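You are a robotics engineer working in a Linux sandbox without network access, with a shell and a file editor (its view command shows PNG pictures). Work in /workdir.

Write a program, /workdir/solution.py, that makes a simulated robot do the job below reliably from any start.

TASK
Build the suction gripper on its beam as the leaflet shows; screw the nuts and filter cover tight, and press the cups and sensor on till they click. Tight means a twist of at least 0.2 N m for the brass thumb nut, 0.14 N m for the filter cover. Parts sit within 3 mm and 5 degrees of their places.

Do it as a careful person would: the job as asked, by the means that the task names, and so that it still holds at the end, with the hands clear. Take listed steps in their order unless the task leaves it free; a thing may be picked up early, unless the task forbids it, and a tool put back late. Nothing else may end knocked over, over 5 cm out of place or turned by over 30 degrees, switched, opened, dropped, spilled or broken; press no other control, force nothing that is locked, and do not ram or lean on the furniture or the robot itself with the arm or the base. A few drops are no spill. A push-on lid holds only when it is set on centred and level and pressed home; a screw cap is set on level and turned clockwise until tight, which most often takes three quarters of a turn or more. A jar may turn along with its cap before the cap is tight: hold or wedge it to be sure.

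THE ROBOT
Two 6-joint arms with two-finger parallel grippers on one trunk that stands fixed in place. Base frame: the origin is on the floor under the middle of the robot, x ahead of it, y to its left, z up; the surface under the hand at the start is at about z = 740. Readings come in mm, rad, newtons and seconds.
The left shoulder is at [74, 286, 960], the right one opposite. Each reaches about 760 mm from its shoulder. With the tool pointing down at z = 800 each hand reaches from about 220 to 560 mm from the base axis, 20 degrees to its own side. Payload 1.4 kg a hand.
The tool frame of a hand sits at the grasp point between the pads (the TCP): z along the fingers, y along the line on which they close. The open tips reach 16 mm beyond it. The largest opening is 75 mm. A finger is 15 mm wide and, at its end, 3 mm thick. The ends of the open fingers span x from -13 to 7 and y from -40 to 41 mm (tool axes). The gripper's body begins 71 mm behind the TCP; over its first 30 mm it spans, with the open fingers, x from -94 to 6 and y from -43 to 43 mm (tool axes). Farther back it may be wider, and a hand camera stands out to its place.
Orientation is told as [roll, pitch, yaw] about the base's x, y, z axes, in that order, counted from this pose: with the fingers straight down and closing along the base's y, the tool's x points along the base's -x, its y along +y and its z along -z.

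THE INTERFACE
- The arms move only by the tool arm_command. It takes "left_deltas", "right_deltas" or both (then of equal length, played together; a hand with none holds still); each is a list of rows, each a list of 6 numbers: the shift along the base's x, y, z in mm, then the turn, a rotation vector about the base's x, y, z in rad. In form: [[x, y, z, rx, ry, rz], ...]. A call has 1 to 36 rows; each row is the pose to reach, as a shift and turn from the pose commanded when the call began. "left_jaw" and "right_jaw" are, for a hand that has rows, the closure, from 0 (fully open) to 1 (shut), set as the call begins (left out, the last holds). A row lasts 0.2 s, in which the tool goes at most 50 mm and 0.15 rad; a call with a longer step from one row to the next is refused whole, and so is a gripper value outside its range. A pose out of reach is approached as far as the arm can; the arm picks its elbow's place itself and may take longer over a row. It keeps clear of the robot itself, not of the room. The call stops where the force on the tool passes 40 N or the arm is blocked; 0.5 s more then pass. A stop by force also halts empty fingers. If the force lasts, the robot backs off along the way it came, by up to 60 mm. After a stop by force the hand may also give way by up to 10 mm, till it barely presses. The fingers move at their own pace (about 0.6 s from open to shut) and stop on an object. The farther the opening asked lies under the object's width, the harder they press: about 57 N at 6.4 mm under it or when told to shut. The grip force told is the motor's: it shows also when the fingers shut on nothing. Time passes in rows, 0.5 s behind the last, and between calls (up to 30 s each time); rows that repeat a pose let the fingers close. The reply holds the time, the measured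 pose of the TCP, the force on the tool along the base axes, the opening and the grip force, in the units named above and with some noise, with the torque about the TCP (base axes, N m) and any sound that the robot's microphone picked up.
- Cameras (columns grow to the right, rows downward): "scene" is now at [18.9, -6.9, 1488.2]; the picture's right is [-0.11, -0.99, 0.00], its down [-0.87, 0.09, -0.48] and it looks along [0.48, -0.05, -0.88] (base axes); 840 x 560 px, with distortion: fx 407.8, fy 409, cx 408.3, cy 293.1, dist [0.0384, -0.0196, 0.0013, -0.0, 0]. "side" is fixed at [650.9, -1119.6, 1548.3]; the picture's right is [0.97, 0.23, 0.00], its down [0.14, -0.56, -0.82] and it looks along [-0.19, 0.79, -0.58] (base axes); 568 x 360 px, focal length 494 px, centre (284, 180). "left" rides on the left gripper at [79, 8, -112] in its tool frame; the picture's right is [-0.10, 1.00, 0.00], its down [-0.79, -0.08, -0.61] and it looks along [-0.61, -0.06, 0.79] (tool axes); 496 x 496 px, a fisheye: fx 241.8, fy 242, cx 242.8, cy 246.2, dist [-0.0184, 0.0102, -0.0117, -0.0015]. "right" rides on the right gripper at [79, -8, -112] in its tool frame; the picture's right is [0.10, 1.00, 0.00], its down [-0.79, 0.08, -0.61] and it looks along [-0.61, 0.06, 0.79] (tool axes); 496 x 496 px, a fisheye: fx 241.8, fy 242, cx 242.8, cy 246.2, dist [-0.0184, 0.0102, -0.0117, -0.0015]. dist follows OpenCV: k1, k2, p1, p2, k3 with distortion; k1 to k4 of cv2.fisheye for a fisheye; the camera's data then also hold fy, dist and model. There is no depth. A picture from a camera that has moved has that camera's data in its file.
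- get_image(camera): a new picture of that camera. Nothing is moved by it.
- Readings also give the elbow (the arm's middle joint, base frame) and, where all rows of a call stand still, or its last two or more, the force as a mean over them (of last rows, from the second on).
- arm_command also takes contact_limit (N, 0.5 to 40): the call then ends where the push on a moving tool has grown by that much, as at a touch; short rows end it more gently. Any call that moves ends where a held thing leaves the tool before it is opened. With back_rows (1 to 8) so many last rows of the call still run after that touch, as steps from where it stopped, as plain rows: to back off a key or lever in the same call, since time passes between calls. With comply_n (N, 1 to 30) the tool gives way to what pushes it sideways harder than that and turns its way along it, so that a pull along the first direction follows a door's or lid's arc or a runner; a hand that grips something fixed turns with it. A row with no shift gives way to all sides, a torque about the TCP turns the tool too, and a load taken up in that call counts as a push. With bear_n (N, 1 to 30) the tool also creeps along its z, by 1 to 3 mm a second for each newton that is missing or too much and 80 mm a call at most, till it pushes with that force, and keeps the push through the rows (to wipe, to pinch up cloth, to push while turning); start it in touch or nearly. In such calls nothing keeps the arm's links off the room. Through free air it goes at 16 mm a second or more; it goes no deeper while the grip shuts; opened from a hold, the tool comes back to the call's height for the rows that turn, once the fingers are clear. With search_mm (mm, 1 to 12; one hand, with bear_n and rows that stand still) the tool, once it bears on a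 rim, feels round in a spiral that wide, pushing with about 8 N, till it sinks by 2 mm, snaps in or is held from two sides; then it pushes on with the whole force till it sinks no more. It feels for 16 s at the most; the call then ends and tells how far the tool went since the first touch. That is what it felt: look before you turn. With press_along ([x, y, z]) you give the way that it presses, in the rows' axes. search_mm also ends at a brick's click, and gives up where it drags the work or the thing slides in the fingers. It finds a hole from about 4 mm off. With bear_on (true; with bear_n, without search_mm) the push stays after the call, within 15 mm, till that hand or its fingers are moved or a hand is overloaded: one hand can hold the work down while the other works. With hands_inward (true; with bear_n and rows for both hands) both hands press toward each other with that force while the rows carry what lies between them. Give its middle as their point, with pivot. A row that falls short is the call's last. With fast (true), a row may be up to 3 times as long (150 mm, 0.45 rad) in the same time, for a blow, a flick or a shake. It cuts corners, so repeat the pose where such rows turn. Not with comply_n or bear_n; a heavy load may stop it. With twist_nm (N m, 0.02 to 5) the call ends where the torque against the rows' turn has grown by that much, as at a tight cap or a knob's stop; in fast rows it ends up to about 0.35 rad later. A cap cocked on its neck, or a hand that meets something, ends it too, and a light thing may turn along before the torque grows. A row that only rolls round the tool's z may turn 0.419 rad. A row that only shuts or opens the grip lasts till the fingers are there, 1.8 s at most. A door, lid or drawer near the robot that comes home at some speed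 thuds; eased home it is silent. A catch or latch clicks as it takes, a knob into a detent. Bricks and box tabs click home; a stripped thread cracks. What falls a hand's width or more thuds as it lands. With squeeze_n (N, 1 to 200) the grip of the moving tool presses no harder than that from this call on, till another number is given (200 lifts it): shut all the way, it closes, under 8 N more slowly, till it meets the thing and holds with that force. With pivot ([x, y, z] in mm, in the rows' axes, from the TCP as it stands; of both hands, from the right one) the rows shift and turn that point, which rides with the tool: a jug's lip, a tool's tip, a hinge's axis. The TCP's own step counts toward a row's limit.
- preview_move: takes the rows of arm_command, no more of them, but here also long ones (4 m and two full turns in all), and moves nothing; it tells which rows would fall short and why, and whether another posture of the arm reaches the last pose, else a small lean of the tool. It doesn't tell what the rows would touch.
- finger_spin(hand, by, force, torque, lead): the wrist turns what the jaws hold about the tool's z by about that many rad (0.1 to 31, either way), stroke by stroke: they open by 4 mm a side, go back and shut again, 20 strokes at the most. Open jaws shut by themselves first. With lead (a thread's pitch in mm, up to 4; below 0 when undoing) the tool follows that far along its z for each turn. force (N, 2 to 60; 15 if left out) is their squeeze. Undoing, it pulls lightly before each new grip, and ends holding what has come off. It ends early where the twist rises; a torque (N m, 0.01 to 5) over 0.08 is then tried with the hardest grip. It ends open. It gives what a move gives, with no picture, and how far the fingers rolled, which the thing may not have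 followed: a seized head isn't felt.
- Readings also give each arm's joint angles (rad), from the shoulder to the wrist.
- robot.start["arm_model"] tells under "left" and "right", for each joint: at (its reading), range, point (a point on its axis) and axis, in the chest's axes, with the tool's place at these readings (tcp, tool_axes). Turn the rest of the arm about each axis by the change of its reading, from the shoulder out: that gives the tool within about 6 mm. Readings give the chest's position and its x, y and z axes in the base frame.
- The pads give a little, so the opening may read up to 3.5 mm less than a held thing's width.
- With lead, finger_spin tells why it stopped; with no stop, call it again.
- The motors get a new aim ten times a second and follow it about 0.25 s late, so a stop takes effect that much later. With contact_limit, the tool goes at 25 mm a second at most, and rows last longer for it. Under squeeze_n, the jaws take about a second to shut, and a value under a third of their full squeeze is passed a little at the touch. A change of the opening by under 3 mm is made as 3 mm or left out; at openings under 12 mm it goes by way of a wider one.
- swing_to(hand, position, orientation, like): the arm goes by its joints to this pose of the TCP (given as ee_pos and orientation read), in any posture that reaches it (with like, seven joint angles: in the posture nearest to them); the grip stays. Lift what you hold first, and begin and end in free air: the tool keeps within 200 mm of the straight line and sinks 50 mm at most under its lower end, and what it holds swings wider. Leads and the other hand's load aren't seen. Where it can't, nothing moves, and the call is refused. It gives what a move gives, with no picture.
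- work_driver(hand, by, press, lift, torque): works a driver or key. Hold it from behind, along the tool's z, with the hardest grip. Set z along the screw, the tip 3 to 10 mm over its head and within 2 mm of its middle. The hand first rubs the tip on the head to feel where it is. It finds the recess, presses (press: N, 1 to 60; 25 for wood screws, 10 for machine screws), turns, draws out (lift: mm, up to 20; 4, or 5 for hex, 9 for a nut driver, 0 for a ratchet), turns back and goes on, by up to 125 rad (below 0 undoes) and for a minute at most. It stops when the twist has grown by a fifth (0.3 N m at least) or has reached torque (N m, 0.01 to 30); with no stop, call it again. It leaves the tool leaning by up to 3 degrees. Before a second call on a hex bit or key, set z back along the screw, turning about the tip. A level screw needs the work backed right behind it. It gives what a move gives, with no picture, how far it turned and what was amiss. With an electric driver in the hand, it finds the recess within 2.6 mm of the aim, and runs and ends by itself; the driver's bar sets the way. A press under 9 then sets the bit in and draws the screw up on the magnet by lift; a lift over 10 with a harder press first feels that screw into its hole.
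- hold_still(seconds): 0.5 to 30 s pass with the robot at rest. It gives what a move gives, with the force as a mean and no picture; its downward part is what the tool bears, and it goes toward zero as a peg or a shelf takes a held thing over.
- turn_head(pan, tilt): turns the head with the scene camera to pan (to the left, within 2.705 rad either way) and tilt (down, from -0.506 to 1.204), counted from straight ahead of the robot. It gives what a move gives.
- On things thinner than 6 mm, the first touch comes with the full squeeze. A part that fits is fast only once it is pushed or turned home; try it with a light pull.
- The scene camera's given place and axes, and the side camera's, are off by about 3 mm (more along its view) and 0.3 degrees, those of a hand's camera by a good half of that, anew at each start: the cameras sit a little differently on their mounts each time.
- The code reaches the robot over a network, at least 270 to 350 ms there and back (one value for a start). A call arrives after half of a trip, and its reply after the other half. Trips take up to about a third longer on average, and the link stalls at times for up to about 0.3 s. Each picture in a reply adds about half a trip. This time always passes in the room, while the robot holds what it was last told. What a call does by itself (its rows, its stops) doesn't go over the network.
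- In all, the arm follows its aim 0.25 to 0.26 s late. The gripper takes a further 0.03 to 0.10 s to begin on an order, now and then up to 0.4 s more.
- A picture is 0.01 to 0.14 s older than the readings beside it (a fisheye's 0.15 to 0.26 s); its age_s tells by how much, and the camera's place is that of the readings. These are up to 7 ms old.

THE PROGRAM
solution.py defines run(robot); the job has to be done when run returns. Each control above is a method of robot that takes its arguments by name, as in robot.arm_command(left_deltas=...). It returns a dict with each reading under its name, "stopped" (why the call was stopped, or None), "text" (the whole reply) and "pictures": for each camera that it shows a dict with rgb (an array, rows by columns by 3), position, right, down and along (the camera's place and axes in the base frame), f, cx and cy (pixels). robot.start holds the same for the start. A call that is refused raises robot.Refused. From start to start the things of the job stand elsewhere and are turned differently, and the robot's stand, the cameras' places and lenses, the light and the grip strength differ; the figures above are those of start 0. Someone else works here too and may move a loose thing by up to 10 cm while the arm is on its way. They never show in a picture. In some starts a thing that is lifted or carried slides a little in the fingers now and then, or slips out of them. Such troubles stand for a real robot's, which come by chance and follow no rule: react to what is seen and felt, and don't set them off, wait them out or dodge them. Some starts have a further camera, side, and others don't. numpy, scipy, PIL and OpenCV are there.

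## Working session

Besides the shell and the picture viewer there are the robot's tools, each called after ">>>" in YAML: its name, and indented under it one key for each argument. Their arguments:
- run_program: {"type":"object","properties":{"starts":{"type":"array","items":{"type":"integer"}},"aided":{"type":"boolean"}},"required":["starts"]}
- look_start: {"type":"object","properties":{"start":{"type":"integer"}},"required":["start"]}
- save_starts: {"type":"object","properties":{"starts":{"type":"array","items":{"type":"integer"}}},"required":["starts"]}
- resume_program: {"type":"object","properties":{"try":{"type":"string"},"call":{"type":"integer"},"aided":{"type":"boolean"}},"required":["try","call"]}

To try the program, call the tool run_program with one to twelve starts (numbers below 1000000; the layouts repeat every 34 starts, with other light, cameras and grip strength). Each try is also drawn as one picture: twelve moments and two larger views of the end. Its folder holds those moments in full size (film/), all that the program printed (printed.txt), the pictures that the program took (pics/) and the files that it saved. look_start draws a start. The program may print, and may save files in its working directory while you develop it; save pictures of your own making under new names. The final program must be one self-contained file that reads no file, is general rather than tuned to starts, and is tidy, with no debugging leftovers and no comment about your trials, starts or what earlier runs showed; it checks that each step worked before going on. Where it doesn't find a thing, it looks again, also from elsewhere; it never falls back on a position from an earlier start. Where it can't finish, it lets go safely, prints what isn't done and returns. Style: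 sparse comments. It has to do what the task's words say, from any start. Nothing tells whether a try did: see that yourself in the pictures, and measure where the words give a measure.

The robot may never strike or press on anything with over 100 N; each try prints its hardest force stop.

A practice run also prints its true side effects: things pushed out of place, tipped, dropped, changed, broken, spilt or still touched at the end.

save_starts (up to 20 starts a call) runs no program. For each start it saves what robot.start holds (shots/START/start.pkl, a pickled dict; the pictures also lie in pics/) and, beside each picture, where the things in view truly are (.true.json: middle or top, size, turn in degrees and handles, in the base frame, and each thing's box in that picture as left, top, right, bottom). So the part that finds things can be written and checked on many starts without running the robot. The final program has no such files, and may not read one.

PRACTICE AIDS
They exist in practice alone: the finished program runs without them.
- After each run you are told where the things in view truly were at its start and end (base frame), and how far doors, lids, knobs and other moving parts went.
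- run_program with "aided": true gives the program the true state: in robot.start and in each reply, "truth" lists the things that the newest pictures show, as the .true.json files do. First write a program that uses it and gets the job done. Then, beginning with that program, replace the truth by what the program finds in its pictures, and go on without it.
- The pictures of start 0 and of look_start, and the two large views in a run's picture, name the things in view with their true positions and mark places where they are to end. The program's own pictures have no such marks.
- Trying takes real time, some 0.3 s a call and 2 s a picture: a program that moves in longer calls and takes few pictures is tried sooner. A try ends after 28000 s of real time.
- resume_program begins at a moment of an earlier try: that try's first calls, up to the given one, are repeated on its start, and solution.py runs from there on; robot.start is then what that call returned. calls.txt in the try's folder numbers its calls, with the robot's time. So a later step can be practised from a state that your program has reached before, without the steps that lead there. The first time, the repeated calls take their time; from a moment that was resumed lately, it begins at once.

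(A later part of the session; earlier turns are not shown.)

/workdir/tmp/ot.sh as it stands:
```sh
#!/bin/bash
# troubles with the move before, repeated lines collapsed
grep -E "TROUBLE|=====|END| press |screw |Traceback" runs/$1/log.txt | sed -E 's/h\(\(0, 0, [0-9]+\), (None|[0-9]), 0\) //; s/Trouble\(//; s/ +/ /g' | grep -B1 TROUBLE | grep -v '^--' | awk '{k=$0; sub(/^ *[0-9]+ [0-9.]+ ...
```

>>> run_program:
  starts: [70,52,91,78,60,35,38,79,54,61,47,67]
  aided: true

```text
start 70: the program ran to its end; ended at 2598 s after 1097 calls; force stops 4, the hardest at 40 N; side effects: none; picture: runs/048_start70/film.png
truly, at the start (base frame, mm): blue cross arm middle [388.0, 58.0, 763.0], turned 9.0 degrees; blue cross arm middle [440.0, 52.0, 763.0], turned -177.0 degrees; blue cross arm middle [405.0, 218.0, 763.0], turned 171.0 degrees; blue cross arm middle [478.0, 336.0, 763.0], turned -161.0 degrees; white filter element middle [341.0, -217.0, 751.0], turned 122.0 degrees; brass thumb nut middle [636.0, 374.0, 752.0], turned -69.0 degrees; red suction cup middle [512.0, 151.0, 751.0], turned 69.0 degrees; red suction cup middle [463.0, -329.0, 751.0], turned 143.0 degrees; brass thumb nut middle [524.0, 52.0, 747.0], turned 145.0 degrees; red suction cup middle [518.0, -202.0, 751.0], turned 110.0 degrees; red suction cup middle [455.0, -409.0, 751.0], turned 24.0 degrees; brass thumb nut middle [516.0, 105.0, 747.0], turned 84.0 degrees; red suction cup middle [660.0, -107.0, 751.0], turned -70.0 degrees; red suction cup middle [679.0, -232.0, 751.0], turned 165.0 degrees; brass thumb nut middle [758.0, 222.0, 747.0], turned 9.0 degrees; red suction cup middle [656.0, -32.0, 751.0], turned 87.0 degrees
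truly, at the end (base frame, mm): blue cross arm middle [593.0, 23.0, 798.0], turned 91.0 degrees; blue cross arm middle [593.0, -162.0, 798.0], turned 90.0 degrees; blue cross arm middle [593.0, -69.0, 798.0], turned 90.0 degrees; blue cross arm middle [593.0, 116.0, 798.0], turned 92.0 degrees; white filter element middle [341.0, -217.0, 751.0], turned 122.0 degrees; brass thumb nut middle [593.0, 23.0, 803.0], turned -112.0 degrees; red suction cup middle [512.0, 151.0, 751.0], turned 69.0 degrees; red suction cup middle [463.0, -329.0, 751.0], turned 143.0 degrees; brass thumb nut middle [593.0, 115.0, 803.0], turned 158.0 degrees; red suction cup middle [518.0, -202.0, 751.0], turned 110.0 degrees; red suction cup middle [455.0, -409.0, 751.0], turned 24.0 degrees; brass thumb nut middle [593.0, -162.0, 803.0], turned 29.0 degrees; red suction cup middle [408.0, -293.0, 751.0], turned -66.0 degrees; red suction cup middle [679.0, -232.0, 751.0], turned 165.0 degrees; brass thumb nut middle [595.0, -49.0, 795.0], turned 6.0 degrees; red suction cup middle [508.0, -395.0, 751.0], turned 55.0 degrees
Stopped: the nut takes too many tries
Not done: nut, cup, cup, cup, cup, cup, cup, cup, cup, filter, cover, sensor

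start 52: the program ran to its end; ended at 4447 s after 2169 calls; force stops 0; side effects: none; picture: runs/048_start52/film.png
truly, at the start (base frame, mm): blue cross arm middle [484.0, 143.0, 763.0], turned -8.0 degrees; blue cross arm middle [677.0, 149.0, 763.0], turned 15.0 degrees; blue cross arm middle [792.0, 387.0, 763.0], turned 166.0 degrees; blue cross arm middle [452.0, 381.0, 763.0], turned -177.0 degrees; white filter element middle [666.0, -346.0, 751.0], turned 147.0 degrees; brass thumb nut middle [542.0, 224.0, 747.0], turned -68.0 degrees; red suction cup middle [471.0, -302.0, 751.0], turned 150.0 degrees; red suction cup middle [510.0, 0.0, 751.0], turned -6.0 degrees; brass thumb nut middle [419.0, 222.0, 747.0], turned -118.0 degrees; red suction cup middle [342.0, -203.0, 751.0], turned 147.0 degrees; red suction cup middle [485.0, -249.0, 751.0], turned 46.0 degrees; brass thumb nut middle [688.0, 344.0, 747.0], turned -107.0 degrees; red suction cup middle [366.0, 163.0, 751.0], turned -177.0 degrees; red suction cup middle [468.0, 17.0, 751.0], turned -86.0 degrees; brass thumb nut middle [680.0, 252.0, 747.0], turned -35.0 degrees; red suction cup middle [350.0, 14.0, 751.0], turned 161.0 degrees
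truly, at the end (base frame, mm): blue cross arm middle [593.0, -20.0, 798.0], turned -88.0 degrees; blue cross arm middle [592.0, -112.0, 798.0], turned -90.0 degrees; blue cross arm middle [593.0, 166.0, 798.0], turned 91.0 degrees; blue cross arm middle [593.0, 73.0, 798.0], turned 92.0 degrees; white filter element middle [593.0, -171.0, 806.0], turned 168.0 degrees; brass thumb nut middle [593.0, -19.0, 803.0], turned -150.0 degrees; red suction cup middle [648.0, -112.0, 825.0], turned 163.0 degrees; red suction cup middle [649.0, 167.0, 825.0], turned 37.0 degrees; brass thumb nut middle [593.0, 166.0, 803.0], turned -150.0 degrees; red suction cup middle [536.0, -112.0, 825.0], turned 178.0 degrees; red suction cup middle [649.0, -18.0, 825.0], turned 58.0 degrees; brass thumb nut middle [593.0, -112.0, 803.0], turned -161.0 degrees; red suction cup middle [537.0, 165.0, 825.0], turned -166.0 degrees; red suction cup middle [537.0, 72.0, 825.0], turned 112.0 degrees; brass thumb nut middle [593.0, 73.0, 803.0], turned -91.0 degrees; red suction cup middle [649.0, 75.0, 825.0], turned 179.0 degrees
The suction gripper is built.

start 91: the program ran to its end; ended at 3273 s after 1488 calls; force stops 0; side effects: none; picture: runs/048_start91/film.png
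truly, at the start (base frame, mm): blue cross arm middle [505.0, 16.0, 763.0], turned -172.0 degrees; blue cross arm middle [455.0, 92.0, 763.0], turned -1.0 degrees; blue cross arm middle [552.0, 395.0, 763.0], turned 55.0 degrees; blue cross arm middle [412.0, 319.0, 763.0], turned 130.0 degrees; white filter element middle [530.0, -234.0, 751.0], turned 98.0 degrees; brass thumb nut middle [464.0, 223.0, 747.0], turned 107.0 degrees; red suction cup middle [362.0, 162.0, 751.0], turned 33.0 degrees; red suction cup middle [689.0, -46.0, 751.0], turned 167.0 degrees; brass thumb nut middle [672.0, 178.0, 747.0], turned 26.0 degrees; red suction cup middle [341.0, -118.0, 751.0], turned -161.0 degrees; red suction cup middle [680.0, -137.0, 751.0], turned 51.0 degrees; brass thumb nut middle [793.0, 272.0, 747.0], turned -178.0 degrees; red suction cup middle [517.0, -120.0, 751.0], turned 18.0 degrees; red suction cup middle [484.0, -379.0, 751.0], turned 96.0 degrees; brass thumb nut middle [662.0, 121.0, 747.0], turned 57.0 degrees; red suction cup middle [458.0, -86.0, 759.0], turned 42.0 degrees
truly, at the end (base frame, mm): blue cross arm middle [593.0, 116.0, 798.0], turned -89.0 degrees; blue cross arm middle [593.0, -69.0, 798.0], turned -90.0 degrees; blue cross arm middle [592.0, -162.0, 798.0], turned -90.0 degrees; blue cross arm middle [593.0, 24.0, 798.0], turned 92.0 degrees; white filter element middle [593.0, -221.0, 806.0], turned 97.0 degrees; brass thumb nut middle [594.0, 116.0, 803.0], turned 51.0 degrees; red suction cup middle [537.0, 115.0, 825.0], turned 30.0 degrees; red suction cup middle [648.0, -162.0, 825.0], turned 160.0 degrees; brass thumb nut middle [593.0, 24.0, 803.0], turned -26.0 degrees; red suction cup middle [649.0, 25.0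, 825.0], turned -135.0 degrees; red suction cup middle [649.0, -69.0, 825.0], turned 57.0 degrees; brass thumb nut middle [593.0, -69.0, 803.0], turned 134.0 degrees; red suction cup middle [649.0, 117.0, 825.0], turned 40.0 degrees; red suction cup middle [536.0, -161.0, 825.0], turned 122.0 degrees; brass thumb nut middle [593.0, -161.0, 803.0], turned -43.0 degrees; red suction cup middle [537.0, 22.0, 825.0], turned 49.0 degrees
The suction gripper is built.

start 78: the program ran to its end; ended at 3577 s after 1635 calls; force stops 0; side effects: none; picture: runs/048_start78/film.png
truly, at the start (base frame, mm): blue cross arm middle [244.0, 72.0, 763.0], turned 2.0 degrees; blue cross arm middle [312.0, 62.0, 763.0], turned 9.0 degrees; blue cross arm middle [384.0, 92.0, 763.0], turned -3.0 degrees; blue cross arm middle [262.0, 259.0, 763.0], turned 2.0 degrees; white filter element middle [370.0, -284.0, 751.0], turned -150.0 degrees; brass thumb nut middle [515.0, 188.0, 747.0], turned -67.0 degrees; red suction cup middle [361.0, -231.0, 751.0], turned -24.0 degrees; red suction cup middle [215.0, -192.0, 751.0], turned 36.0 degrees; brass thumb nut middle [456.0, 238.0, 755.0], turned 170.0 degrees; red suction cup middle [414.0, -402.0, 751.0], turned -60.0 degrees; red suction cup middle [515.0, -167.0, 751.0], turned -87.0 degrees; brass thumb nut middle [519.0, 348.0, 747.0], turned 9.0 degrees; red suction cup middle [342.0, -420.0, 751.0], turned 103.0 degrees; red suction cup middle [371.0, -137.0, 751.0], turned -119.0 degrees; brass thumb nut middle [195.0, 106.0, 747.0], turned 19.0 degrees; red suction cup middle [535.0, -28.0, 751.0], turned 74.0 degrees
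truly, at the end (base frame, mm): blue cross arm middle [443.0, 116.0, 798.0], turned 92.0 degrees; blue cross arm middle [443.0, -162.0, 798.0], turned -90.0 degrees; blue cross arm middle [443.0, -69.0, 798.0], turned -90.0 degrees; blue cross arm middle [443.0, 23.0, 798.0], turned 90.0 degrees; white filter element middle [443.0, -221.0, 806.0], turned -141.0 degrees; brass thumb nut middle [443.0, 23.0, 803.0], turned -128.0 degrees; red suction cup middle [387.0, 23.0, 825.0], turned 9.0 degrees; red suction cup middle [387.0, 114.0, 825.0], turned 74.0 degrees; brass thumb nut middle [443.0, -69.0, 803.0], turned 143.0 degrees; red suction cup middle [387.0, -70.0, 825.0], turned 27.0 degrees; red suction cup middle [387.0, -162.0, 825.0], turned -83.0 degrees; brass thumb nut middle [443.0, 116.0, 803.0], turned -58.0 degrees; red suction cup middle [499.0, -69.0, 825.0], turned 152.0 degrees; red suction cup middle [499.0, -161.0, 825.0], turned -126.0 degrees; brass thumb nut middle [443.0, -162.0, 803.0], turned 80.0 degrees; red suction cup middle [499.0, 118.0, 825.0], turned 38.0 degrees
The suction gripper is built.

start 60: the program ran to its end; ended at 3213 s after 1414 calls; force stops 0; side effects: none; picture: runs/048_start60/film.png
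truly, at the start (base frame, mm): blue cross arm middle [351.0, 109.0, 763.0], turned 11.0 degrees; blue cross arm middle [429.0, 91.0, 763.0], turned 21.0 degrees; blue cross arm middle [340.0, 329.0, 763.0], turned 14.0 degrees; blue cross arm middle [426.0, 310.0, 763.0], turned -11.0 degrees; white filter element middle [580.0, -437.0, 751.0], turned 74.0 degrees; brass thumb nut middle [632.0, 128.0, 747.0], turned 154.0 degrees; red suction cup middle [320.0, -72.0, 759.0], turned -113.0 degrees; red suction cup middle [390.0, -110.0, 759.0], turned -23.0 degrees; brass thumb nut middle [467.0, 197.0, 747.0], turned 106.0 degrees; red suction cup middle [375.0, -289.0, 751.0], turned 47.0 degrees; red suction cup middle [293.0, 92.0, 751.0], turned 42.0 degrees; brass thumb nut middle [616.0, -32.0, 747.0], turned 105.0 degrees; red suction cup middle [481.0, -232.0, 751.0], turned -56.0 degrees; red suction cup middle [601.0, 60.0, 751.0], turned 172.0 degrees; brass thumb nut middle [558.0, 376.0, 747.0], turned -158.0 degrees; red suction cup middle [322.0, -2.0, 751.0], turned 86.0 degrees
truly, at the end (base frame, mm): blue cross arm middle [542.0, -161.0, 798.0], turned -90.0 degrees; blue cross arm middle [543.0, -69.0, 798.0], turned -90.0 degrees; blue cross arm middle [543.0, 117.0, 798.0], turned -89.0 degrees; blue cross arm middle [543.0, 24.0, 798.0], turned -92.0 degrees; white filter element middle [542.0, -220.0, 806.0], turned 97.0 degrees; brass thumb nut middle [543.0, -68.0, 803.0], turned 76.0 degrees; red suction cup middle [487.0, -69.0, 825.0], turned -116.0 degrees; red suction cup middle [486.0, -161.0, 825.0], turned -20.0 degrees; brass thumb nut middle [543.0, 116.0, 803.0], turned 58.0 degrees; red suction cup middle [598.0,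 -161.0, 825.0], turned 58.0 degrees; red suction cup middle [487.0, 115.0, 825.0], turned 61.0 degrees; brass thumb nut middle [542.0, -161.0, 803.0], turned 67.0 degrees; red suction cup middle [599.0, -69.0, 825.0], turned -39.0 degrees; red suction cup middle [599.0, 118.0, 825.0], turned 163.0 degrees; brass thumb nut middle [543.0, 24.0, 803.0], turned 127.0 degrees; red suction cup middle [487.0, 26.0, 825.0], turned 104.0 degrees
The suction gripper is built.

start 35: the program ran to its end; ended at 3532 s after 1612 calls; force stops 1, the hardest at 40 N; side effects: none; picture: runs/048_start35/film.png
truly, at the start (base frame, mm): blue cross arm middle [514.0, -31.0, 763.0], turned -178.0 degrees; blue cross arm middle [419.0, 131.0, 763.0], turned -162.0 degrees; blue cross arm middle [398.0, 334.0, 763.0], turned 12.0 degrees; blue cross arm middle [487.0, 295.0, 763.0], turned 9.0 degrees; white filter element middle [488.0, -379.0, 751.0], turned 97.0 degrees; brass thumb nut middle [459.0, 430.0, 747.0], turned 150.0 degrees; red suction cup middle [522.0, -171.0, 751.0], turned 0.0 degrees; red suction cup middle [722.0, -211.0, 751.0], turned 75.0 degrees; brass thumb nut middle [668.0, 77.0, 747.0], turned 35.0 degrees; red suction cup middle [369.0, -166.0, 750.0], turned -97.0 degrees; red suction cup middle [550.0, -371.0, 751.0], turned 163.0 degrees; brass thumb nut middle [734.0, 343.0, 747.0], turned -167.0 degrees; red suction cup middle [654.0, 17.0, 751.0], turned -164.0 degrees; red suction cup middle [383.0, -92.0, 759.0], turned 167.0 degrees; brass thumb nut middle [509.0, 154.0, 747.0], turned -98.0 degrees; red suction cup middle [359.0, 107.0, 751.0], turned -169.0 degrees
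truly, at the end (base frame, mm): blue cross arm middle [592.0, -112.0, 798.0], turned 90.0 degrees; blue cross arm middle [593.0, -20.0, 798.0], turned 90.0 degrees; blue cross arm middle [593.0, 166.0, 798.0], turned 91.0 degrees; blue cross arm middle [593.0, 73.0, 798.0], turned 91.0 degrees; white filter element middle [592.0, -171.0, 806.0], turned 119.0 degrees; brass thumb nut middle [593.0, -19.0, 803.0], turned 66.0 degrees; red suction cup middle [537.0, -20.0, 825.0], turned 26.0 degrees; red suction cup middle [649.0, -19.0, 825.0], turned 89.0 degrees; brass thumb nut middle [593.0, 73.0, 803.0], turned -8.0 degrees; red suction cup middle [649.0, 74.0, 825.0], turned -17.0 degrees; red suction cup middle [648.0, -112.0, 825.0], turned -169.0 degrees; brass thumb nut middle [593.0, -112.0, 803.0], turned 154.0 degrees; red suction cup middle [649.0, 167.0, 825.0], turned -159.0 degrees; red suction cup middle [537.0, 164.0, 825.0], turned -128.0 degrees; brass thumb nut middle [593.0, 166.0, 803.0], turned -128.0 degrees; red suction cup middle [537.0, 71.0, 825.0], turned -166.0 degrees
The suction gripper is built.

start 38: the program ran to its end; ended at 3260 s after 1401 calls; force stops 0; side effects: none; picture: runs/048_start38/film.png
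truly, at the start (base frame, mm): blue cross arm middle [331.0, 90.0, 763.0], turned 11.0 degrees; blue cross arm middle [472.0, -75.0, 763.0], turned 2.0 degrees; blue cross arm middle [411.0, 380.0, 763.0], turned 89.0 degrees; blue cross arm middle [368.0, 270.0, 763.0], turned 8.0 degrees; white filter element middle [536.0, -279.0, 748.0], turned -7.0 degrees; brass thumb nut middle [405.0, -25.0, 747.0], turned -76.0 degrees; red suction cup middle [649.0, -170.0, 751.0], turned -12.0 degrees; red suction cup middle [298.0, -268.0, 751.0], turned -122.0 degrees; brass thumb nut middle [545.0, 405.0, 747.0], turned -72.0 degrees; red suction cup middle [386.0, -391.0, 751.0], turned 138.0 degrees; red suction cup middle [386.0, 40.0, 751.0], turned -27.0 degrees; brass thumb nut middle [427.0, 253.0, 747.0], turned -139.0 degrees; red suction cup middle [439.0, -288.0, 751.0], turned -142.0 degrees; red suction cup middle [464.0, -232.0, 751.0], turned 125.0 degrees; brass thumb nut middle [439.0, 322.0, 747.0], turned -5.0 degrees; red suction cup middle [466.0, 116.0, 751.0], turned -155.0 degrees
truly, at the end (base frame, mm): blue cross arm middle [543.0, -69.0, 798.0], turned -89.0 degrees; blue cross arm middle [543.0, -162.0, 798.0], turned -88.0 degrees; blue cross arm middle [543.0, 116.0, 798.0], turned 91.0 degrees; blue cross arm middle [543.0, 23.0, 798.0], turned 92.0 degrees; white filter element middle [536.0, -279.0, 748.0], turned -7.0 degrees; brass thumb nut middle [543.0, -161.0, 803.0], turned -117.0 degrees; red suction cup middle [599.0, -160.0, 825.0], turned -2.0 degrees; red suction cup middle [487.0, -70.0, 825.0], turned -138.0 degrees; brass thumb nut middle [543.0, -69.0, 803.0], turned 127.0 degrees; red suction cup middle [608.0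, -157.0, 750.0], turned 125.0 degrees; red suction cup middle [487.0, -163.0, 825.0], turned -45.0 degrees; brass thumb nut middle [543.0, 116.0, 803.0], turned 169.0 degrees; red suction cup middle [599.0, -69.0, 825.0], turned -125.0 degrees; red suction cup middle [497.0, -56.0, 750.0], turned 54.0 degrees; brass thumb nut middle [543.0, 24.0, 803.0], turned -69.0 degrees; red suction cup middle [599.0, 25.0, 825.0], turned -177.0 degrees
Stopped: the cup takes too many tries
Not done: cup, cup, filter, cover, sensor

start 79: the program ran to its end; ended at 2980 s after 1291 calls; force stops 0; side effects: none; picture: runs/048_start79/film.png
truly, at the start (base frame, mm): blue cross arm middle [355.0, 116.0, 763.0], turned 157.0 degrees; blue cross arm middle [429.0, 187.0, 763.0], turned -6.0 degrees; blue cross arm middle [308.0, 317.0, 763.0], turned -3.0 degrees; blue cross arm middle [361.0, 331.0, 763.0], turned 0.0 degrees; white filter element middle [581.0, -114.0, 751.0], turned 130.0 degrees; brass thumb nut middle [560.0, 363.0, 755.0], turned -153.0 degrees; red suction cup middle [559.0, 22.0, 751.0], turned -104.0 degrees; red suction cup middle [270.0, -228.0, 751.0], turned 77.0 degrees; brass thumb nut middle [438.0, 59.0, 747.0], turned -160.0 degrees; red suction cup middle [406.0, -162.0, 751.0], turned -171.0 degrees; red suction cup middle [390.0, -363.0, 751.0], turned 22.0 degrees; brass thumb nut middle [254.0, 354.0, 747.0], turned -137.0 degrees; red suction cup middle [419.0, -90.0, 751.0], turned 71.0 degrees; red suction cup middle [398.0, -216.0, 751.0], turned 41.0 degrees; brass thumb nut middle [292.0, 427.0, 747.0], turned -108.0 degrees; red suction cup middle [575.0, 127.0, 751.0], turned 173.0 degrees
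truly, at the end (base frame, mm): blue cross arm middle [493.0, -111.0, 798.0], turned 90.0 degrees; blue cross arm middle [493.0, 74.0, 798.0], turned 90.0 degrees; blue cross arm middle [493.0, -19.0, 798.0], turned -90.0 degrees; blue cross arm middle [494.0, 166.0, 798.0], turned -89.0 degrees; white filter element middle [493.0, -171.0, 806.0], turned 114.0 degrees; brass thumb nut middle [493.0, -19.0, 803.0], turned 179.0 degrees; red suction cup middle [549.0, 74.0, 825.0], turned -132.0 degrees; red suction cup middle [437.0, -111.0, 825.0], turned 60.0 degrees; brass thumb nut middle [493.0, 73.0, 803.0], turned 172.0 degrees; red suction cup middle [549.0, -111.0, 825.0], turned -167.0 degrees; red suction cup middle [437.0, -19.0, 825.0], turned 80.0 degrees; brass thumb nut middle [493.0, 166.0, 803.0], turned 102.0 degrees; red suction cup middle [437.0, 73.0, 825.0], turned 79.0 degrees; red suction cup middle [549.0, -19.0, 825.0], turned 60.0 degrees; brass thumb nut middle [493.0, -111.0, 803.0], turned 94.0 degrees; red suction cup middle [550.0, 167.0, 825.0], turned -155.0 degrees
The suction gripper is built.

start 54: the program ran to its end; ended at 3031 s after 1345 calls; force stops 0; side effects: none; picture: runs/048_start54/film.png
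truly, at the start (base frame, mm): blue cross arm middle [245.0, 79.0, 763.0], turned -12.0 degrees; blue cross arm middle [306.0, 122.0, 763.0], turned -1.0 degrees; blue cross arm middle [238.0, 359.0, 763.0], turned -141.0 degrees; blue cross arm middle [365.0, 300.0, 763.0], turned -179.0 degrees; white filter element middle [219.0, -230.0, 751.0], turned -7.0 degrees; brass thumb nut middle [440.0, 393.0, 747.0], turned 24.0 degrees; red suction cup middle [336.0, -399.0, 751.0], turned -117.0 degrees; red suction cup middle [295.0, -285.0, 751.0], turned -48.0 degrees; brass thumb nut middle [225.0, 250.0, 747.0], turned 150.0 degrees; red suction cup middle [370.0, 9.0, 751.0], turned 7.0 degrees; red suction cup middle [327.0, 16.0, 751.0], turned -172.0 degrees; brass thumb nut middle [356.0, 78.0, 747.0], turned 82.0 degrees; red suction cup middle [380.0, 149.0, 751.0], turned -113.0 degrees; red suction cup middle [549.0, 119.0, 751.0], turned -1.0 degrees; brass thumb nut middle [577.0, 402.0, 752.0], turned -111.0 degrees; red suction cup middle [360.0, -200.0, 751.0], turned 40.0 degrees
truly, at the end (base frame, mm): blue cross arm middle [443.0, -111.0, 798.0], turned -90.0 degrees; blue cross arm middle [443.0, 74.0, 798.0], turned 92.0 degrees; blue cross arm middle [443.0, 166.0, 798.0], turned -89.0 degrees; blue cross arm middle [443.0, -19.0, 798.0], turned -90.0 degrees; white filter element middle [443.0, -171.0, 806.0], turned -75.0 degrees; brass thumb nut middle [443.0, -19.0, 803.0], turned -66.0 degrees; red suction cup middle [387.0, 165.0, 825.0], turned -7.0 degrees; red suction cup middle [387.0, -19.0, 825.0], turned -44.0 degrees; brass thumb nut middle [443.0, 74.0, 803.0], turned 180.0 degrees; red suction cup middle [499.0,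 -19.0, 825.0], turned 8.0 degrees; red suction cup middle [387.0, -111.0, 825.0], turned 170.0 degrees; brass thumb nut middle [443.0, 166.0, 803.0], turned 37.0 degrees; red suction cup middle [499.0, 76.0, 825.0], turned -123.0 degrees; red suction cup middle [499.0, 167.0, 825.0], turned 6.0 degrees; brass thumb nut middle [443.0, -111.0, 803.0], turned 117.0 degrees; red suction cup middle [387.0, 72.0, 825.0], turned 68.0 degrees
The suction gripper is built.

start 61: the program ran to its end; ended at 3804 s after 1711 calls; force stops 0; side effects: gr nut3 on the floor; picture: runs/048_start61/film.png
truly, at the start (base frame, mm): blue cross arm middle [289.0, 39.0, 763.0], turned 13.0 degrees; blue cross arm middle [405.0, 35.0, 763.0], turned 13.0 degrees; blue cross arm middle [309.0, 328.0, 763.0], turned 147.0 degrees; blue cross arm middle [372.0, 153.0, 763.0], turned -90.0 degrees; white filter element middle [439.0, -299.0, 751.0], turned -15.0 degrees; brass thumb nut middle [611.0, 321.0, 747.0], turned 92.0 degrees; red suction cup middle [359.0, -341.0, 751.0], turned -179.0 degrees; red suction cup middle [400.0, -208.0, 751.0], turned -104.0 degrees; brass thumb nut middle [569.0, 321.0, 747.0], turned 175.0 degrees; red suction cup middle [296.0, -271.0, 750.0], turned 7.0 degrees; red suction cup middle [429.0, -101.0, 751.0], turned -20.0 degrees; brass thumb nut middle [390.0, 339.0, 747.0], turned 119.0 degrees; red suction cup middle [453.0, -350.0, 751.0], turned 50.0 degrees; red suction cup middle [383.0, -144.0, 751.0], turned -21.0 degrees; brass thumb nut middle [515.0, 382.0, 747.0], turned 101.0 degrees; red suction cup middle [573.0, 93.0, 751.0], turned -48.0 degrees
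truly, at the end (base frame, mm): blue cross arm middle [492.0, -162.0, 798.0], turned -90.0 degrees; blue cross arm middle [493.0, -69.0, 798.0], turned -89.0 degrees; blue cross arm middle [494.0, 116.0, 798.0], turned 92.0 degrees; blue cross arm middle [493.0, 23.0, 798.0], turned -89.0 degrees; white filter element middle [439.0, -299.0, 751.0], turned -15.0 degrees; brass thumb nut middle [493.0, -69.0, 803.0], turned 31.0 degrees; red suction cup middle [359.0, -341.0, 751.0], turned -179.0 degrees; red suction cup middle [400.0, -208.0, 751.0], turned -104.0 degrees; brass thumb nut middle [493.0, 23.0, 803.0], turned 122.0 degrees; red suction cup middle [296.0, -271.0, 750.0], turned 7.0 degrees; red suction cup middle [546.0, -428.0, 751.0], turned -88.0 degrees; brass thumb nut middle [494.0, 116.0, 803.0], turned 47.0 degrees; red suction cup middle [453.0, -350.0, 751.0], turned 50.0 degrees; red suction cup middle [383.0, -144.0, 751.0], turned -21.0 degrees; brass thumb nut middle [-748.0, 392.0, 7.0], turned 83.0 degrees; red suction cup middle [330.0, 133.0, 751.0], turned -57.0 degrees
Stopped: the nut takes too many tries
Not done: nut, cup, cup, cup, cup, cup, cup, cup, cup, filter, cover, sensor

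start 47: the program ran to its end; ended at 3309 s after 1408 calls; force stops 0; side effects: none; picture: runs/048_start47/film.png
truly, at the start (base frame, mm): blue cross arm middle [654.0, 103.0, 763.0], turned 175.0 degrees; blue cross arm middle [445.0, 94.0, 763.0], turned 10.0 degrees; blue cross arm middle [389.0, 327.0, 763.0], turned 22.0 degrees; blue cross arm middle [473.0, 354.0, 763.0], turned 15.0 degrees; white filter element middle [674.0, -347.0, 751.0], turned -170.0 degrees; brass thumb nut middle [473.0, 204.0, 747.0], turned 83.0 degrees; red suction cup middle [429.0, -182.0, 759.0], turned 81.0 degrees; red suction cup middle [660.0, -145.0, 751.0], turned 151.0 degrees; brass thumb nut middle [531.0, 158.0, 747.0], turned -54.0 degrees; red suction cup middle [381.0, 85.0, 751.0], turned -26.0 degrees; red suction cup middle [358.0, -126.0, 751.0], turned 92.0 degrees; brass thumb nut middle [504.0, 77.0, 747.0], turned -124.0 degrees; red suction cup middle [365.0, 39.0, 751.0], turned -10.0 degrees; red suction cup middle [485.0, -258.0, 751.0], turned 167.0 degrees; brass thumb nut middle [731.0, 254.0, 747.0], turned -24.0 degrees; red suction cup middle [534.0, -42.0, 751.0], turned -19.0 degrees
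truly, at the end (base frame, mm): blue cross arm middle [593.0, -20.0, 798.0], turned -88.0 degrees; blue cross arm middle [593.0, -112.0, 798.0], turned -89.0 degrees; blue cross arm middle [593.0, 73.0, 798.0], turned 92.0 degrees; blue cross arm middle [593.0, 166.0, 798.0], turned -89.0 degrees; white filter element middle [592.0, -171.0, 806.0], turned -165.0 degrees; brass thumb nut middle [593.0, 166.0, 803.0], turned 61.0 degrees; red suction cup middle [649.0, 75.0, 825.0], turned 151.0 degrees; red suction cup middle [537.0, -21.0, 825.0], turned -173.0 degrees; brass thumb nut middle [593.0, -112.0, 803.0], turned -161.0 degrees; red suction cup middle [537.0, 165.0, 825.0], turned -16.0 degrees; red suction cup middle [537.0, 72.0, 825.0], turned 96.0 degrees; brass thumb nut middle [593.0, 73.0, 803.0], turned -156.0 degrees; red suction cup middle [649.0, 166.0, 825.0], turned 22.0 degrees; red suction cup middle [649.0, -18.0, 825.0], turned -173.0 degrees; brass thumb nut middle [593.0, -19.0, 803.0], turned -71.0 degrees; red suction cup middle [537.0, -113.0, 825.0], turned -26.0 degrees
The suction gripper is built.

start 67: the program ran to its end; ended at 5413 s after 2391 calls; force stops 0; side effects: none; picture: runs/048_start67/film.png
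truly, at the start (base frame, mm): blue cross arm middle [200.0, 148.0, 763.0], turned -177.0 degrees; blue cross arm middle [326.0, 67.0, 763.0], turned 172.0 degrees; blue cross arm middle [256.0, 195.0, 763.0], turned 9.0 degrees; blue cross arm middle [294.0, 356.0, 763.0], turned 86.0 degrees; white filter element middle [357.0, -233.0, 751.0], turned -1.0 degrees; brass thumb nut middle [383.0, 157.0, 747.0], turned -135.0 degrees; red suction cup middle [510.0, -31.0, 751.0], turned 60.0 degrees; red suction cup middle [351.0, -181.0, 751.0], turned 57.0 degrees; brass thumb nut middle [514.0, 129.0, 747.0], turned -137.0 degrees; red suction cup middle [375.0, 87.0, 751.0], turned 170.0 degrees; red suction cup middle [585.0, -339.0, 751.0], turned 82.0 degrees; brass thumb nut middle [526.0, 359.0, 747.0], turned 99.0 degrees; red suction cup middle [282.0, -34.0, 751.0], turned 135.0 degrees; red suction cup middle [244.0, -351.0, 751.0], turned 140.0 degrees; brass thumb nut middle [255.0, 69.0, 747.0], turned -89.0 degrees; red suction cup middle [249.0, -130.0, 759.0], turned -14.0 degrees
truly, at the end (base frame, mm): blue cross arm middle [443.0, -161.0, 798.0], turned 90.0 degrees; blue cross arm middle [443.0, -70.0, 798.0], turned 92.0 degrees; blue cross arm middle [443.0, 23.0, 798.0], turned 90.0 degrees; blue cross arm middle [443.0, 116.0, 798.0], turned 90.0 degrees; white filter element middle [357.0, -233.0, 751.0], turned -1.0 degrees; brass thumb nut middle [443.0, -69.0, 803.0], turned -152.0 degrees; red suction cup middle [499.0, 24.0, 825.0], turned 130.0 degrees; red suction cup middle [499.0, -68.0, 825.0], turned 63.0 degrees; brass thumb nut middle [443.0, 23.0, 803.0], turned -180.0 degrees; red suction cup middle [499.0, 116.0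, 825.0], turned -167.0 degrees; red suction cup middle [387.0, 23.0, 825.0], turned 142.0 degrees; brass thumb nut middle [443.0, 116.0, 803.0], turned 64.0 degrees; red suction cup middle [387.0, 115.0, 825.0], turned 166.0 degrees; red suction cup middle [387.0, -162.0, 825.0], turned -121.0 degrees; brass thumb nut middle [443.0, -162.0, 803.0], turned -170.0 degrees; red suction cup middle [413.0, -73.0, 753.0], turned 81.0 degrees
Stopped: time
Not done: cup, filter, cover, sensor
```

```bash
cd /workdir; grep -l CRASH runs/048_*/log.txt; for s in 70 61; do echo "=== $s"; bash tmp/ot.sh 048_start$s 170 | tail -60; done
```

```text
=== 70
 446 994.5 ===== 1.9 nut at [663. 225.] tilt 0 left o42 pick(-7,40) -> SEAT [596. 14.] (-22,40)
 450 1006.3 TROUBLE Moved('the nut is not where it was') 
 603 1417.9 ===== 4.2 nut at [721. 216.] tilt 0 left o42 pick(-7,50) -> SEAT [596. 14.] (-30,50)
 614 1435.6 TROUBLE 'the hand does not get to the nut') 
 633 1477.8 ===== 1.2 nut at [378. 119.] tilt 0 right o42 pick(52,35) -> SEAT [596. -78.] (22,35)
 679 1564.5 TROUBLE 'the nut does not sit on its seat') 
 786 1812.0 screw nut left [ 45. 15. -67.5]
 881 2097.0 TROUBLE 'the left hand met something') 
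 936 2239.2 ===== 8.4 nut at [720. 221.] tilt 0 left o42 pick(0,50) -> SEAT [596. -78.] (-38,50)
 948 2263.7 TROUBLE 'the hand does not get to the nut') 
 952 2271.3 TROUBLE 'the left hand is held down') 
 954 2274.9 ===== 11.6 nut at [717. 220.] tilt 0 left o42 pick(-15,50) -> SEAT [596. -78.] (-38,50)
 958 2281.6 TROUBLE 'the left hand met something') 
 960 2285.2 ===== 15.8 nut at [720. 216.] tilt 0 left o42 pick(0,50) -> SEAT [596. -78.] (-38,50)
 972 2303.5 TROUBLE 'the hand does not get to the nut') 
 974 2307.2 ===== 18.5 nut at [721. 218.] tilt 0 left h((0, 0, 13), None, 4.5) o42 pick(-30,55) -> SEAT [596. -78.] (-38,55)
 996 2352.5 TROUBLE 'the left hand met something') 
1008 2384.0 TROUBLE Moved('the nut is not where it was') 
=== 61
 541 1368.4 ===== 2.9 nut at [513. 391.] tilt 0 left o42 pick(15,45) -> SEAT [ 493. -152.] (-45,45)
 561 1421.0 TROUBLE Moved('the cross arm was in doubt') 
 564 1425.2 TROUBLE Moved('the nut is not in the fingers') 
 630 1568.7 TROUBLE 'no nut was found') 
```

```bash
cd /workdir; awk '$1>=541 && $1<=640' runs/048_start61/log.txt | cut -c1-230 | grep -v " look " | head -70
```

```text
 541 1368.4   measure nut 0.55 107 [-0.35  0.44  0.3   1.87  0.58  0.01]
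 541 1368.4 checkpoint cpu 48
 541 1368.4 =====   2.9 nut       at [513. 391.] tilt 0 left h((0, 0, 13), None, 0) o42 pick(15,45) -> SEAT [ 493. -152.] (-45,45)
 544 1377.0   refit nut 0.48 108 [-1.16  2.59 -0.36  0.   -0.    0.  ] [513.25 391.36 747.  ]
 544 1377.0   flipped? 0.18 136
 546 1379.8   refit nut 0.35 104 [-0.25 -0.33 -0.19 -0.    0.   -0.  ] [512.08 393.95 746.64]
 546 1379.8    absent? nut [512.08 393.95 746.64] 0.35 104.08 0.75
 546 1379.8   flipped? 0.12 128
 550 1386.6 at grasp [ 0.97  0.15 -0.35 -0.    0.08 -0.02]
 551 1388.6 closed 24.4 26.6 [([515.0, 382.0, 747.0], 0, 101.0, [740.0, 754.0])]
 554 1396.7   search 0.07 773 0.54 769 [ 0.99 -0.73  3.96 -0.46  0.09  0.74]
 554 1396.7   held nut 0.61 55 [-0.01 -0.32  0.71  0.92  0.75 -0.  ] 24.4 range 0.0 -0.0
 554 1396.7   base cross arm 0.03 228 [-0.1   0.14 -0.26 -0.02 -0.01  0.16]
 561 1421.0 examine cross arm 0.73 [-0.35 -0.01  0.1   0.26  0.3   0.47]
 561 1421.0 TROUBLE Moved('the cross arm was in doubt') 
 564 1425.2   held nut 0.02 62 [-0.    0.   -0.03  0.01 -0.    0.  ] 74.9 range 0.0 -0.0
 564 1425.2   slid? 0.07 58 [ 0.33 -0.54 -3.08 -5.31 -0.86  0.09]
 564 1425.2   slid? 0.14 93 [  0.46   0.81   3.79 -27.88  -4.01   0.01]
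 564 1425.2    absent? nut [ 492.24 -155.79  884.91] 0.02 62.28 0.0
 564 1425.2 TROUBLE Moved('the nut is not in the fingers') 
 566 1429.0 checkpoint cpu 50
 588 1483.4    ! heard=thud, thud, thud
 593 1490.3   search 0.59 655 0.59 655 [0. 0. 0. 0. 0. 0.]
 595 1494.5   search 0.59 1187 0.59 1187 [0. 0. 0. 0. 0. 0.]
 597 1500.4   search 0.56 848 0.56 848 [0. 0. 0. 0. 0. 0.]
 601 1507.9   search 0.56 1607 0.56 1607 [0. 0. 0. 0. 0. 0.]
 609 1522.9   search 0.57 1252 0.57 1252 [0. 0. 0. 0. 0. 0.]
 611 1529.1   search 0.61 1135 0.61 1135 [0. 0. 0. 0. 0. 0.]
 613 1532.8   search 0.61 1105 0.61 1105 [0. 0. 0. 0. 0. 0.]
 615 1536.9   search 0.54 1473 0.54 1473 [0. 0. 0. 0. 0. 0.]
 630 1568.7 TROUBLE Trouble('no nut was found') 
 632 1572.9 checkpoint cpu 57
```

```bash
cd /workdir; cat tmp/ov.sh tmp/ot.sh; bash tmp/ov.sh 048_start70 190 | head -80
```

```text
#!/bin/bash
# overview: run start
grep -E "TROUBLE|=====|END| press |screw |aim lost|Traceback" runs/$1/log.txt | sed -E 's/h\(\(0, 0, [0-9]+\), (None|[0-9]), 0\) //; s/Trouble\(//; s/ +/ /g' | cut -c1-${2:-150}
#!/bin/bash
# troubles with the move before, repeated lines collapsed
grep -E "TROUBLE|=====|END| press |screw |Traceback" runs/$1/log.txt | sed -E 's/h\(\(0, 0, [0-9]+\), (None|[0-9]), 0\) //; s/Trouble\(//; s/ +/ /g' | grep -B1 TROUBLE | grep -v '^--' | awk '{k=$0; sub(/^ *[0-9]+ [0-9.]+ /,"",k); if (k!=last) print; last=k}' | cut -c1-${2:-130}
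 42 104.6 ===== 14.7 cup at [657. -42.] tilt 0 right h((0, 0, 13), None, 6.5) PINCH 0 o32 pick(7,45) -> [ 520. -405.] (-15,45)
 60 146.0 ===== RAKE nut [756. 211.] 4.5 cross arm at [443. 43.] tilt 0 left h((0, 56, 22), 0, 0) o38 pick(-87,45) -> [666. 222.] (-7,45)
 69 173.3 aim lost [ -0.58 84.53 -115.13 87.89 -4.05 1.27] [-1. 1. -1. 1. 1. 1.] [ 3.4 -0.4 -1. ]
 71 179.8 aim lost [ -0.42 -51.79 91.29 -62.38 8.4 2.01] [ 0. 1. -0. -1. -0. -0.] [-4.6 0.8 -0.5]
 72 181.6 aim lost [ -0.42 9.21 -67.47 28.82 -0.6 2.01] [ 0. 1. -1. 1. -0. -0.] [ 2. -0.7 -0.9]
 90 215.7 ===== unload 5.8 cross arm at [641. 227.] tilt 5 left h((0, 56, 22), 0, 0) o36 pick(-8,40) -> [455. 95.] (-90,40)
 100 235.7 ===== 0.9 cross arm at [450. 39.] tilt 0 right o38 pick(88,25) -> SEAT [ 596. -171.] (0,25)
 134 300.1 ===== 3.9 cross arm at [393. 49.] tilt 0 left o38 pick(-82,45) -> SEAT [596. 14.] (0,45)
 192 403.1 ===== 9.9 sensor at [510. -44.] tilt 90 right o50 pick(22,50) -> [378. -25.] (120,-25)
 209 445.8 ===== 6.9 cup at [ 661. -117.] tilt 0 right h((0, 0, 13), None, 5.5) o39 pick(-7,40) -> [ 415. -302.] (0,40)
 230 490.1 ===== 4.5 cross arm at [408. 209.] tilt 0 right o38 pick(81,40) -> SEAT [596. -78.] (0,40)
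 260 544.3 ===== 3.4 nut at [518. 95.] tilt 0 left o42 pick(-38,20) -> [418. 82.] (-30,20)
 280 582.3 ===== 4.7 cross arm at [481. 327.] tilt 0 left o38 pick(108,30) -> SEAT [596. 106.] (0,30)
 325 663.5 ===== 0.4 nut at [417. 80.] tilt 0 right o42 pick(45,25) -> SEAT [ 596. -171.] (15,25)
 352 714.5 screw nut right [ 30. 67.5 -37.5]
 446 994.5 ===== 1.9 nut at [663. 225.] tilt 0 left o42 pick(-7,40) -> SEAT [596. 14.] (-22,40)
 447 999.5 aim lost [ 35.07 -17.53 2.18 6.97 -1.75 28.25] [-1. -1. 1. 1. 1. 1.] [-0.4 0.9 0.3]
 450 1006.3 TROUBLE Moved('the nut is not where it was') 
 458 1022.4 ===== 3.5 nut at [527. 41.] tilt 0 left o42 pick(-75,30) -> SEAT [596. 106.] (-15,30)
 498 1092.1 screw nut left [ 40. 30. -67.5]
 603 1417.9 ===== 4.2 nut at [721. 216.] tilt 0 left o42 pick(-7,50) -> SEAT [596. 14.] (-30,50)
 614 1435.6 TROUBLE 'the hand does not get to the nut') 
 616 1439.2 ===== 10.7 nut at [642. 366.] tilt 95 left o42 pick(21,55) -> [380. 118.] (-90,-25)
 633 1477.8 ===== 1.2 nut at [378. 119.] tilt 0 right o42 pick(52,35) -> SEAT [596. -78.] (22,35)
 679 1564.5 TROUBLE 'the nut does not sit on its seat') 
 724 1678.2 ===== 17.3 nut at [596. -79.] tilt 180 left o42 pick(-52,65) -> [420. 202.] (-30,-10)
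 742 1726.1 ===== 10.0 nut at [413. 205.] tilt 90 left o42 pick(-28,55) -> [380. 232.] (-45,-20)
 758 1763.6 ===== 1.9 nut at [380. 231.] tilt 0 left o42 pick(-15,40) -> SEAT [596. 14.] (-22,40)
 786 1812.0 screw nut left [ 45. 15. -67.5]
 880 2094.0 aim lost [-12.66 19.65 -60.99 194.24 81.7 -18.91] [ 0. -0. 1. -1. -1. 1.] [-11.5 10.4 4.5]
 881 2097.0 TROUBLE 'the left hand met something') 
 885 2104.5 screw nut right [45. 67.5 -7.5]
 887 2112.1 aim lost [ 62.44 3.83 75.63 -126.04 -108.27 133.59] [-1. -1. 1. 1. 0. -1.] [-1. 0.7 0.2]
 936 2239.2 ===== 8.4 nut at [720. 221.] tilt 0 left o42 pick(0,50) -> SEAT [596. -78.] (-38,50)
 948 2263.7 TROUBLE 'the hand does not get to the nut') 
 952 2271.3 TROUBLE 'the left hand is held down') 
 954 2274.9 ===== 11.6 nut at [717. 220.] tilt 0 left o42 pick(-15,50) -> SEAT [596. -78.] (-38,50)
 958 2281.6 TROUBLE 'the left hand met something') 
 960 2285.2 ===== 15.8 nut at [720. 216.] tilt 0 left o42 pick(0,50) -> SEAT [596. -78.] (-38,50)
 972 2303.5 TROUBLE 'the hand does not get to the nut') 
 974 2307.2 ===== 18.5 nut at [721. 218.] tilt 0 left h((0, 0, 13), None, 4.5) o42 pick(-30,55) -> SEAT [596. -78.] (-38,55)
 988 2334.0 aim lost [-14.95 7.4 -14.14 65.87 23.41 -5.4 ] [ 0. 1. -1. 1. -1. 0.] [-3.4 5. 1.8]
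 989 2336.2 aim lost [-14.95 7.8 -5.74 57.67 22.41 -4.4 ] [ 0. -0. 0. -1. -1. 0.] [-3.8 6.1 4.1]
 996 2352.5 TROUBLE 'the left hand met something') 
1001 2365.9 aim lost [ 98.56 -90.14 -2.12 -8.55 -88.25 87.68] [-1. -1. 1. 1. 1. 1.] [-0.5 -0.2 0.2]
1008 2384.0 TROUBLE Moved('the nut is not where it was') 
1016 2402.1 TROUBLE Moved('the nut is not where it was') 
1024 2421.2 TROUBLE Moved('the nut is not where it was') 
1032 2440.4 TROUBLE Moved('the nut is not where it was') 
1040 2459.0 TROUBLE Moved('the nut is not where it was') 
1048 2477.4 TROUBLE Moved('the nut is not where it was') 
1056 2496.1 TROUBLE Moved('the nut is not where it was') 
1064 2515.1 TROUBLE Moved('the nut is not where it was') 
1072 2534.9 TROUBLE Moved('the nut is not where it was') 
1080 2553.3 TROUBLE Moved('the nut is not where it was') 
1088 2571.9 TROUBLE Moved('the nut is not where it was') 
1096 2590.3 TROUBLE Moved('the nut is not where it was') 
1096 2590.3 STOP Traceback (most recent call last):
```

```bash
cd /workdir; cat > tmp/ls.py <<'EOF'
import glob,sys,re,numpy as np
for f in sorted(glob.glob(f'/workdir/runs/{sys.argv[1]}/log.txt')):
    L=open(f).read().splitlines();out=[f.split('/')[-2]]
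    for h in('left','right'):
        s=np.array([float(l.split()[4]) for l in L if f' look {h} ' in l])
        out.append(f'{h} n{len(s)} zero {(s==0).sum()} p10 {np.percentile(s[s>0],10):.2f} med {np.median(s[s>0]):.2f}')
    print(*out,sep=' | ')
EOF
python3 tmp/ls.py "048_*"; grep -h "  search" runs/048_*/log.txt | awk '$6>$4+0.1 && $6<0.62' | cut -c1-120 | head -60
```

```text
048_start35 | left n144 zero 2 p10 0.57 med 0.69 | right n172 zero 1 p10 0.52 med 0.60
048_start38 | left n98 zero 2 p10 0.60 med 0.68 | right n226 zero 4 p10 0.61 med 0.68
048_start47 | left n139 zero 4 p10 0.57 med 0.66 | right n130 zero 2 p10 0.58 med 0.69
048_start52 | left n241 zero 10 p10 0.56 med 0.64 | right n203 zero 4 p10 0.62 med 0.69
048_start54 | left n157 zero 19 p10 0.64 med 0.69 | right n147 zero 7 p10 0.67 med 0.74
048_start60 | left n136 zero 4 p10 0.57 med 0.66 | right n138 zero 1 p10 0.66 med 0.72
048_start61 | left n331 zero 5 p10 0.56 med 0.61 | right n316 zero 2 p10 0.69 med 0.79
048_start67 | left n364 zero 2 p10 0.63 med 0.71 | right n404 zero 8 p10 0.60 med 0.66
048_start70 | left n121 zero 17 p10 0.56 med 0.72 | right n107 zero 0 p10 0.68 med 0.71
048_start78 | left n117 zero 2 p10 0.64 med 0.72 | right n212 zero 11 p10 0.67 med 0.73
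048_start79 | left n133 zero 7 p10 0.68 med 0.73 | right n145 zero 5 p10 0.68 med 0.72
048_start91 | left n150 zero 10 p10 0.55 med 0.69 | right n153 zero 3 p10 0.63 med 0.72
1561 3431.2   search 0.44 238 0.56 229 [-0.46  1.56  0.06 -0.   -0.    0.31]
1323 3038.9   search 0.18 734 0.59 794 [ 1.15 -3.91  0.49 -0.17  0.33 -0.31]
 704 1808.1   search 0.36 924 0.59 934 [ 0.15 -2.76  0.67  0.13  0.2   0.09]
 339  762.1   search 0.47 486 0.59 485 [ 0.45 -1.93  0.26  0.15  0.3  -0.12]
1001 2306.2   search 0.4 1202 0.54 1181 [-0.46  1.98  2.24  0.24  0.64  0.37]
1008 2319.6   search 0.37 1210 0.54 1178 [-0.46  2.35  2.26  0.26  0.67  0.38]
1010 2324.1   search 0.41 1204 0.54 1178 [-0.5   1.87  2.19  0.24  0.64  0.34]
 554 1396.7   search 0.07 773 0.54 769 [ 0.99 -0.73  3.96 -0.46  0.09  0.74]
1135 2638.3   search 0.3 974 0.61 966 [-1.84  1.3   0.5   0.33 -0.35  0.56]
 823 1910.9   search 0.31 887 0.54 911 [-2.61 -2.73 -1.79 -0.21  0.06 -0.24]
 995 2347.2   search 0.33 868 0.61 931 [ 2.16 -2.99  3.41 -0.2   2.02  0.05]
 256  540.1   search 0.42 235 0.56 234 [ 0.23 -0.77  0.29 -0.27  0.22  0.21]
```

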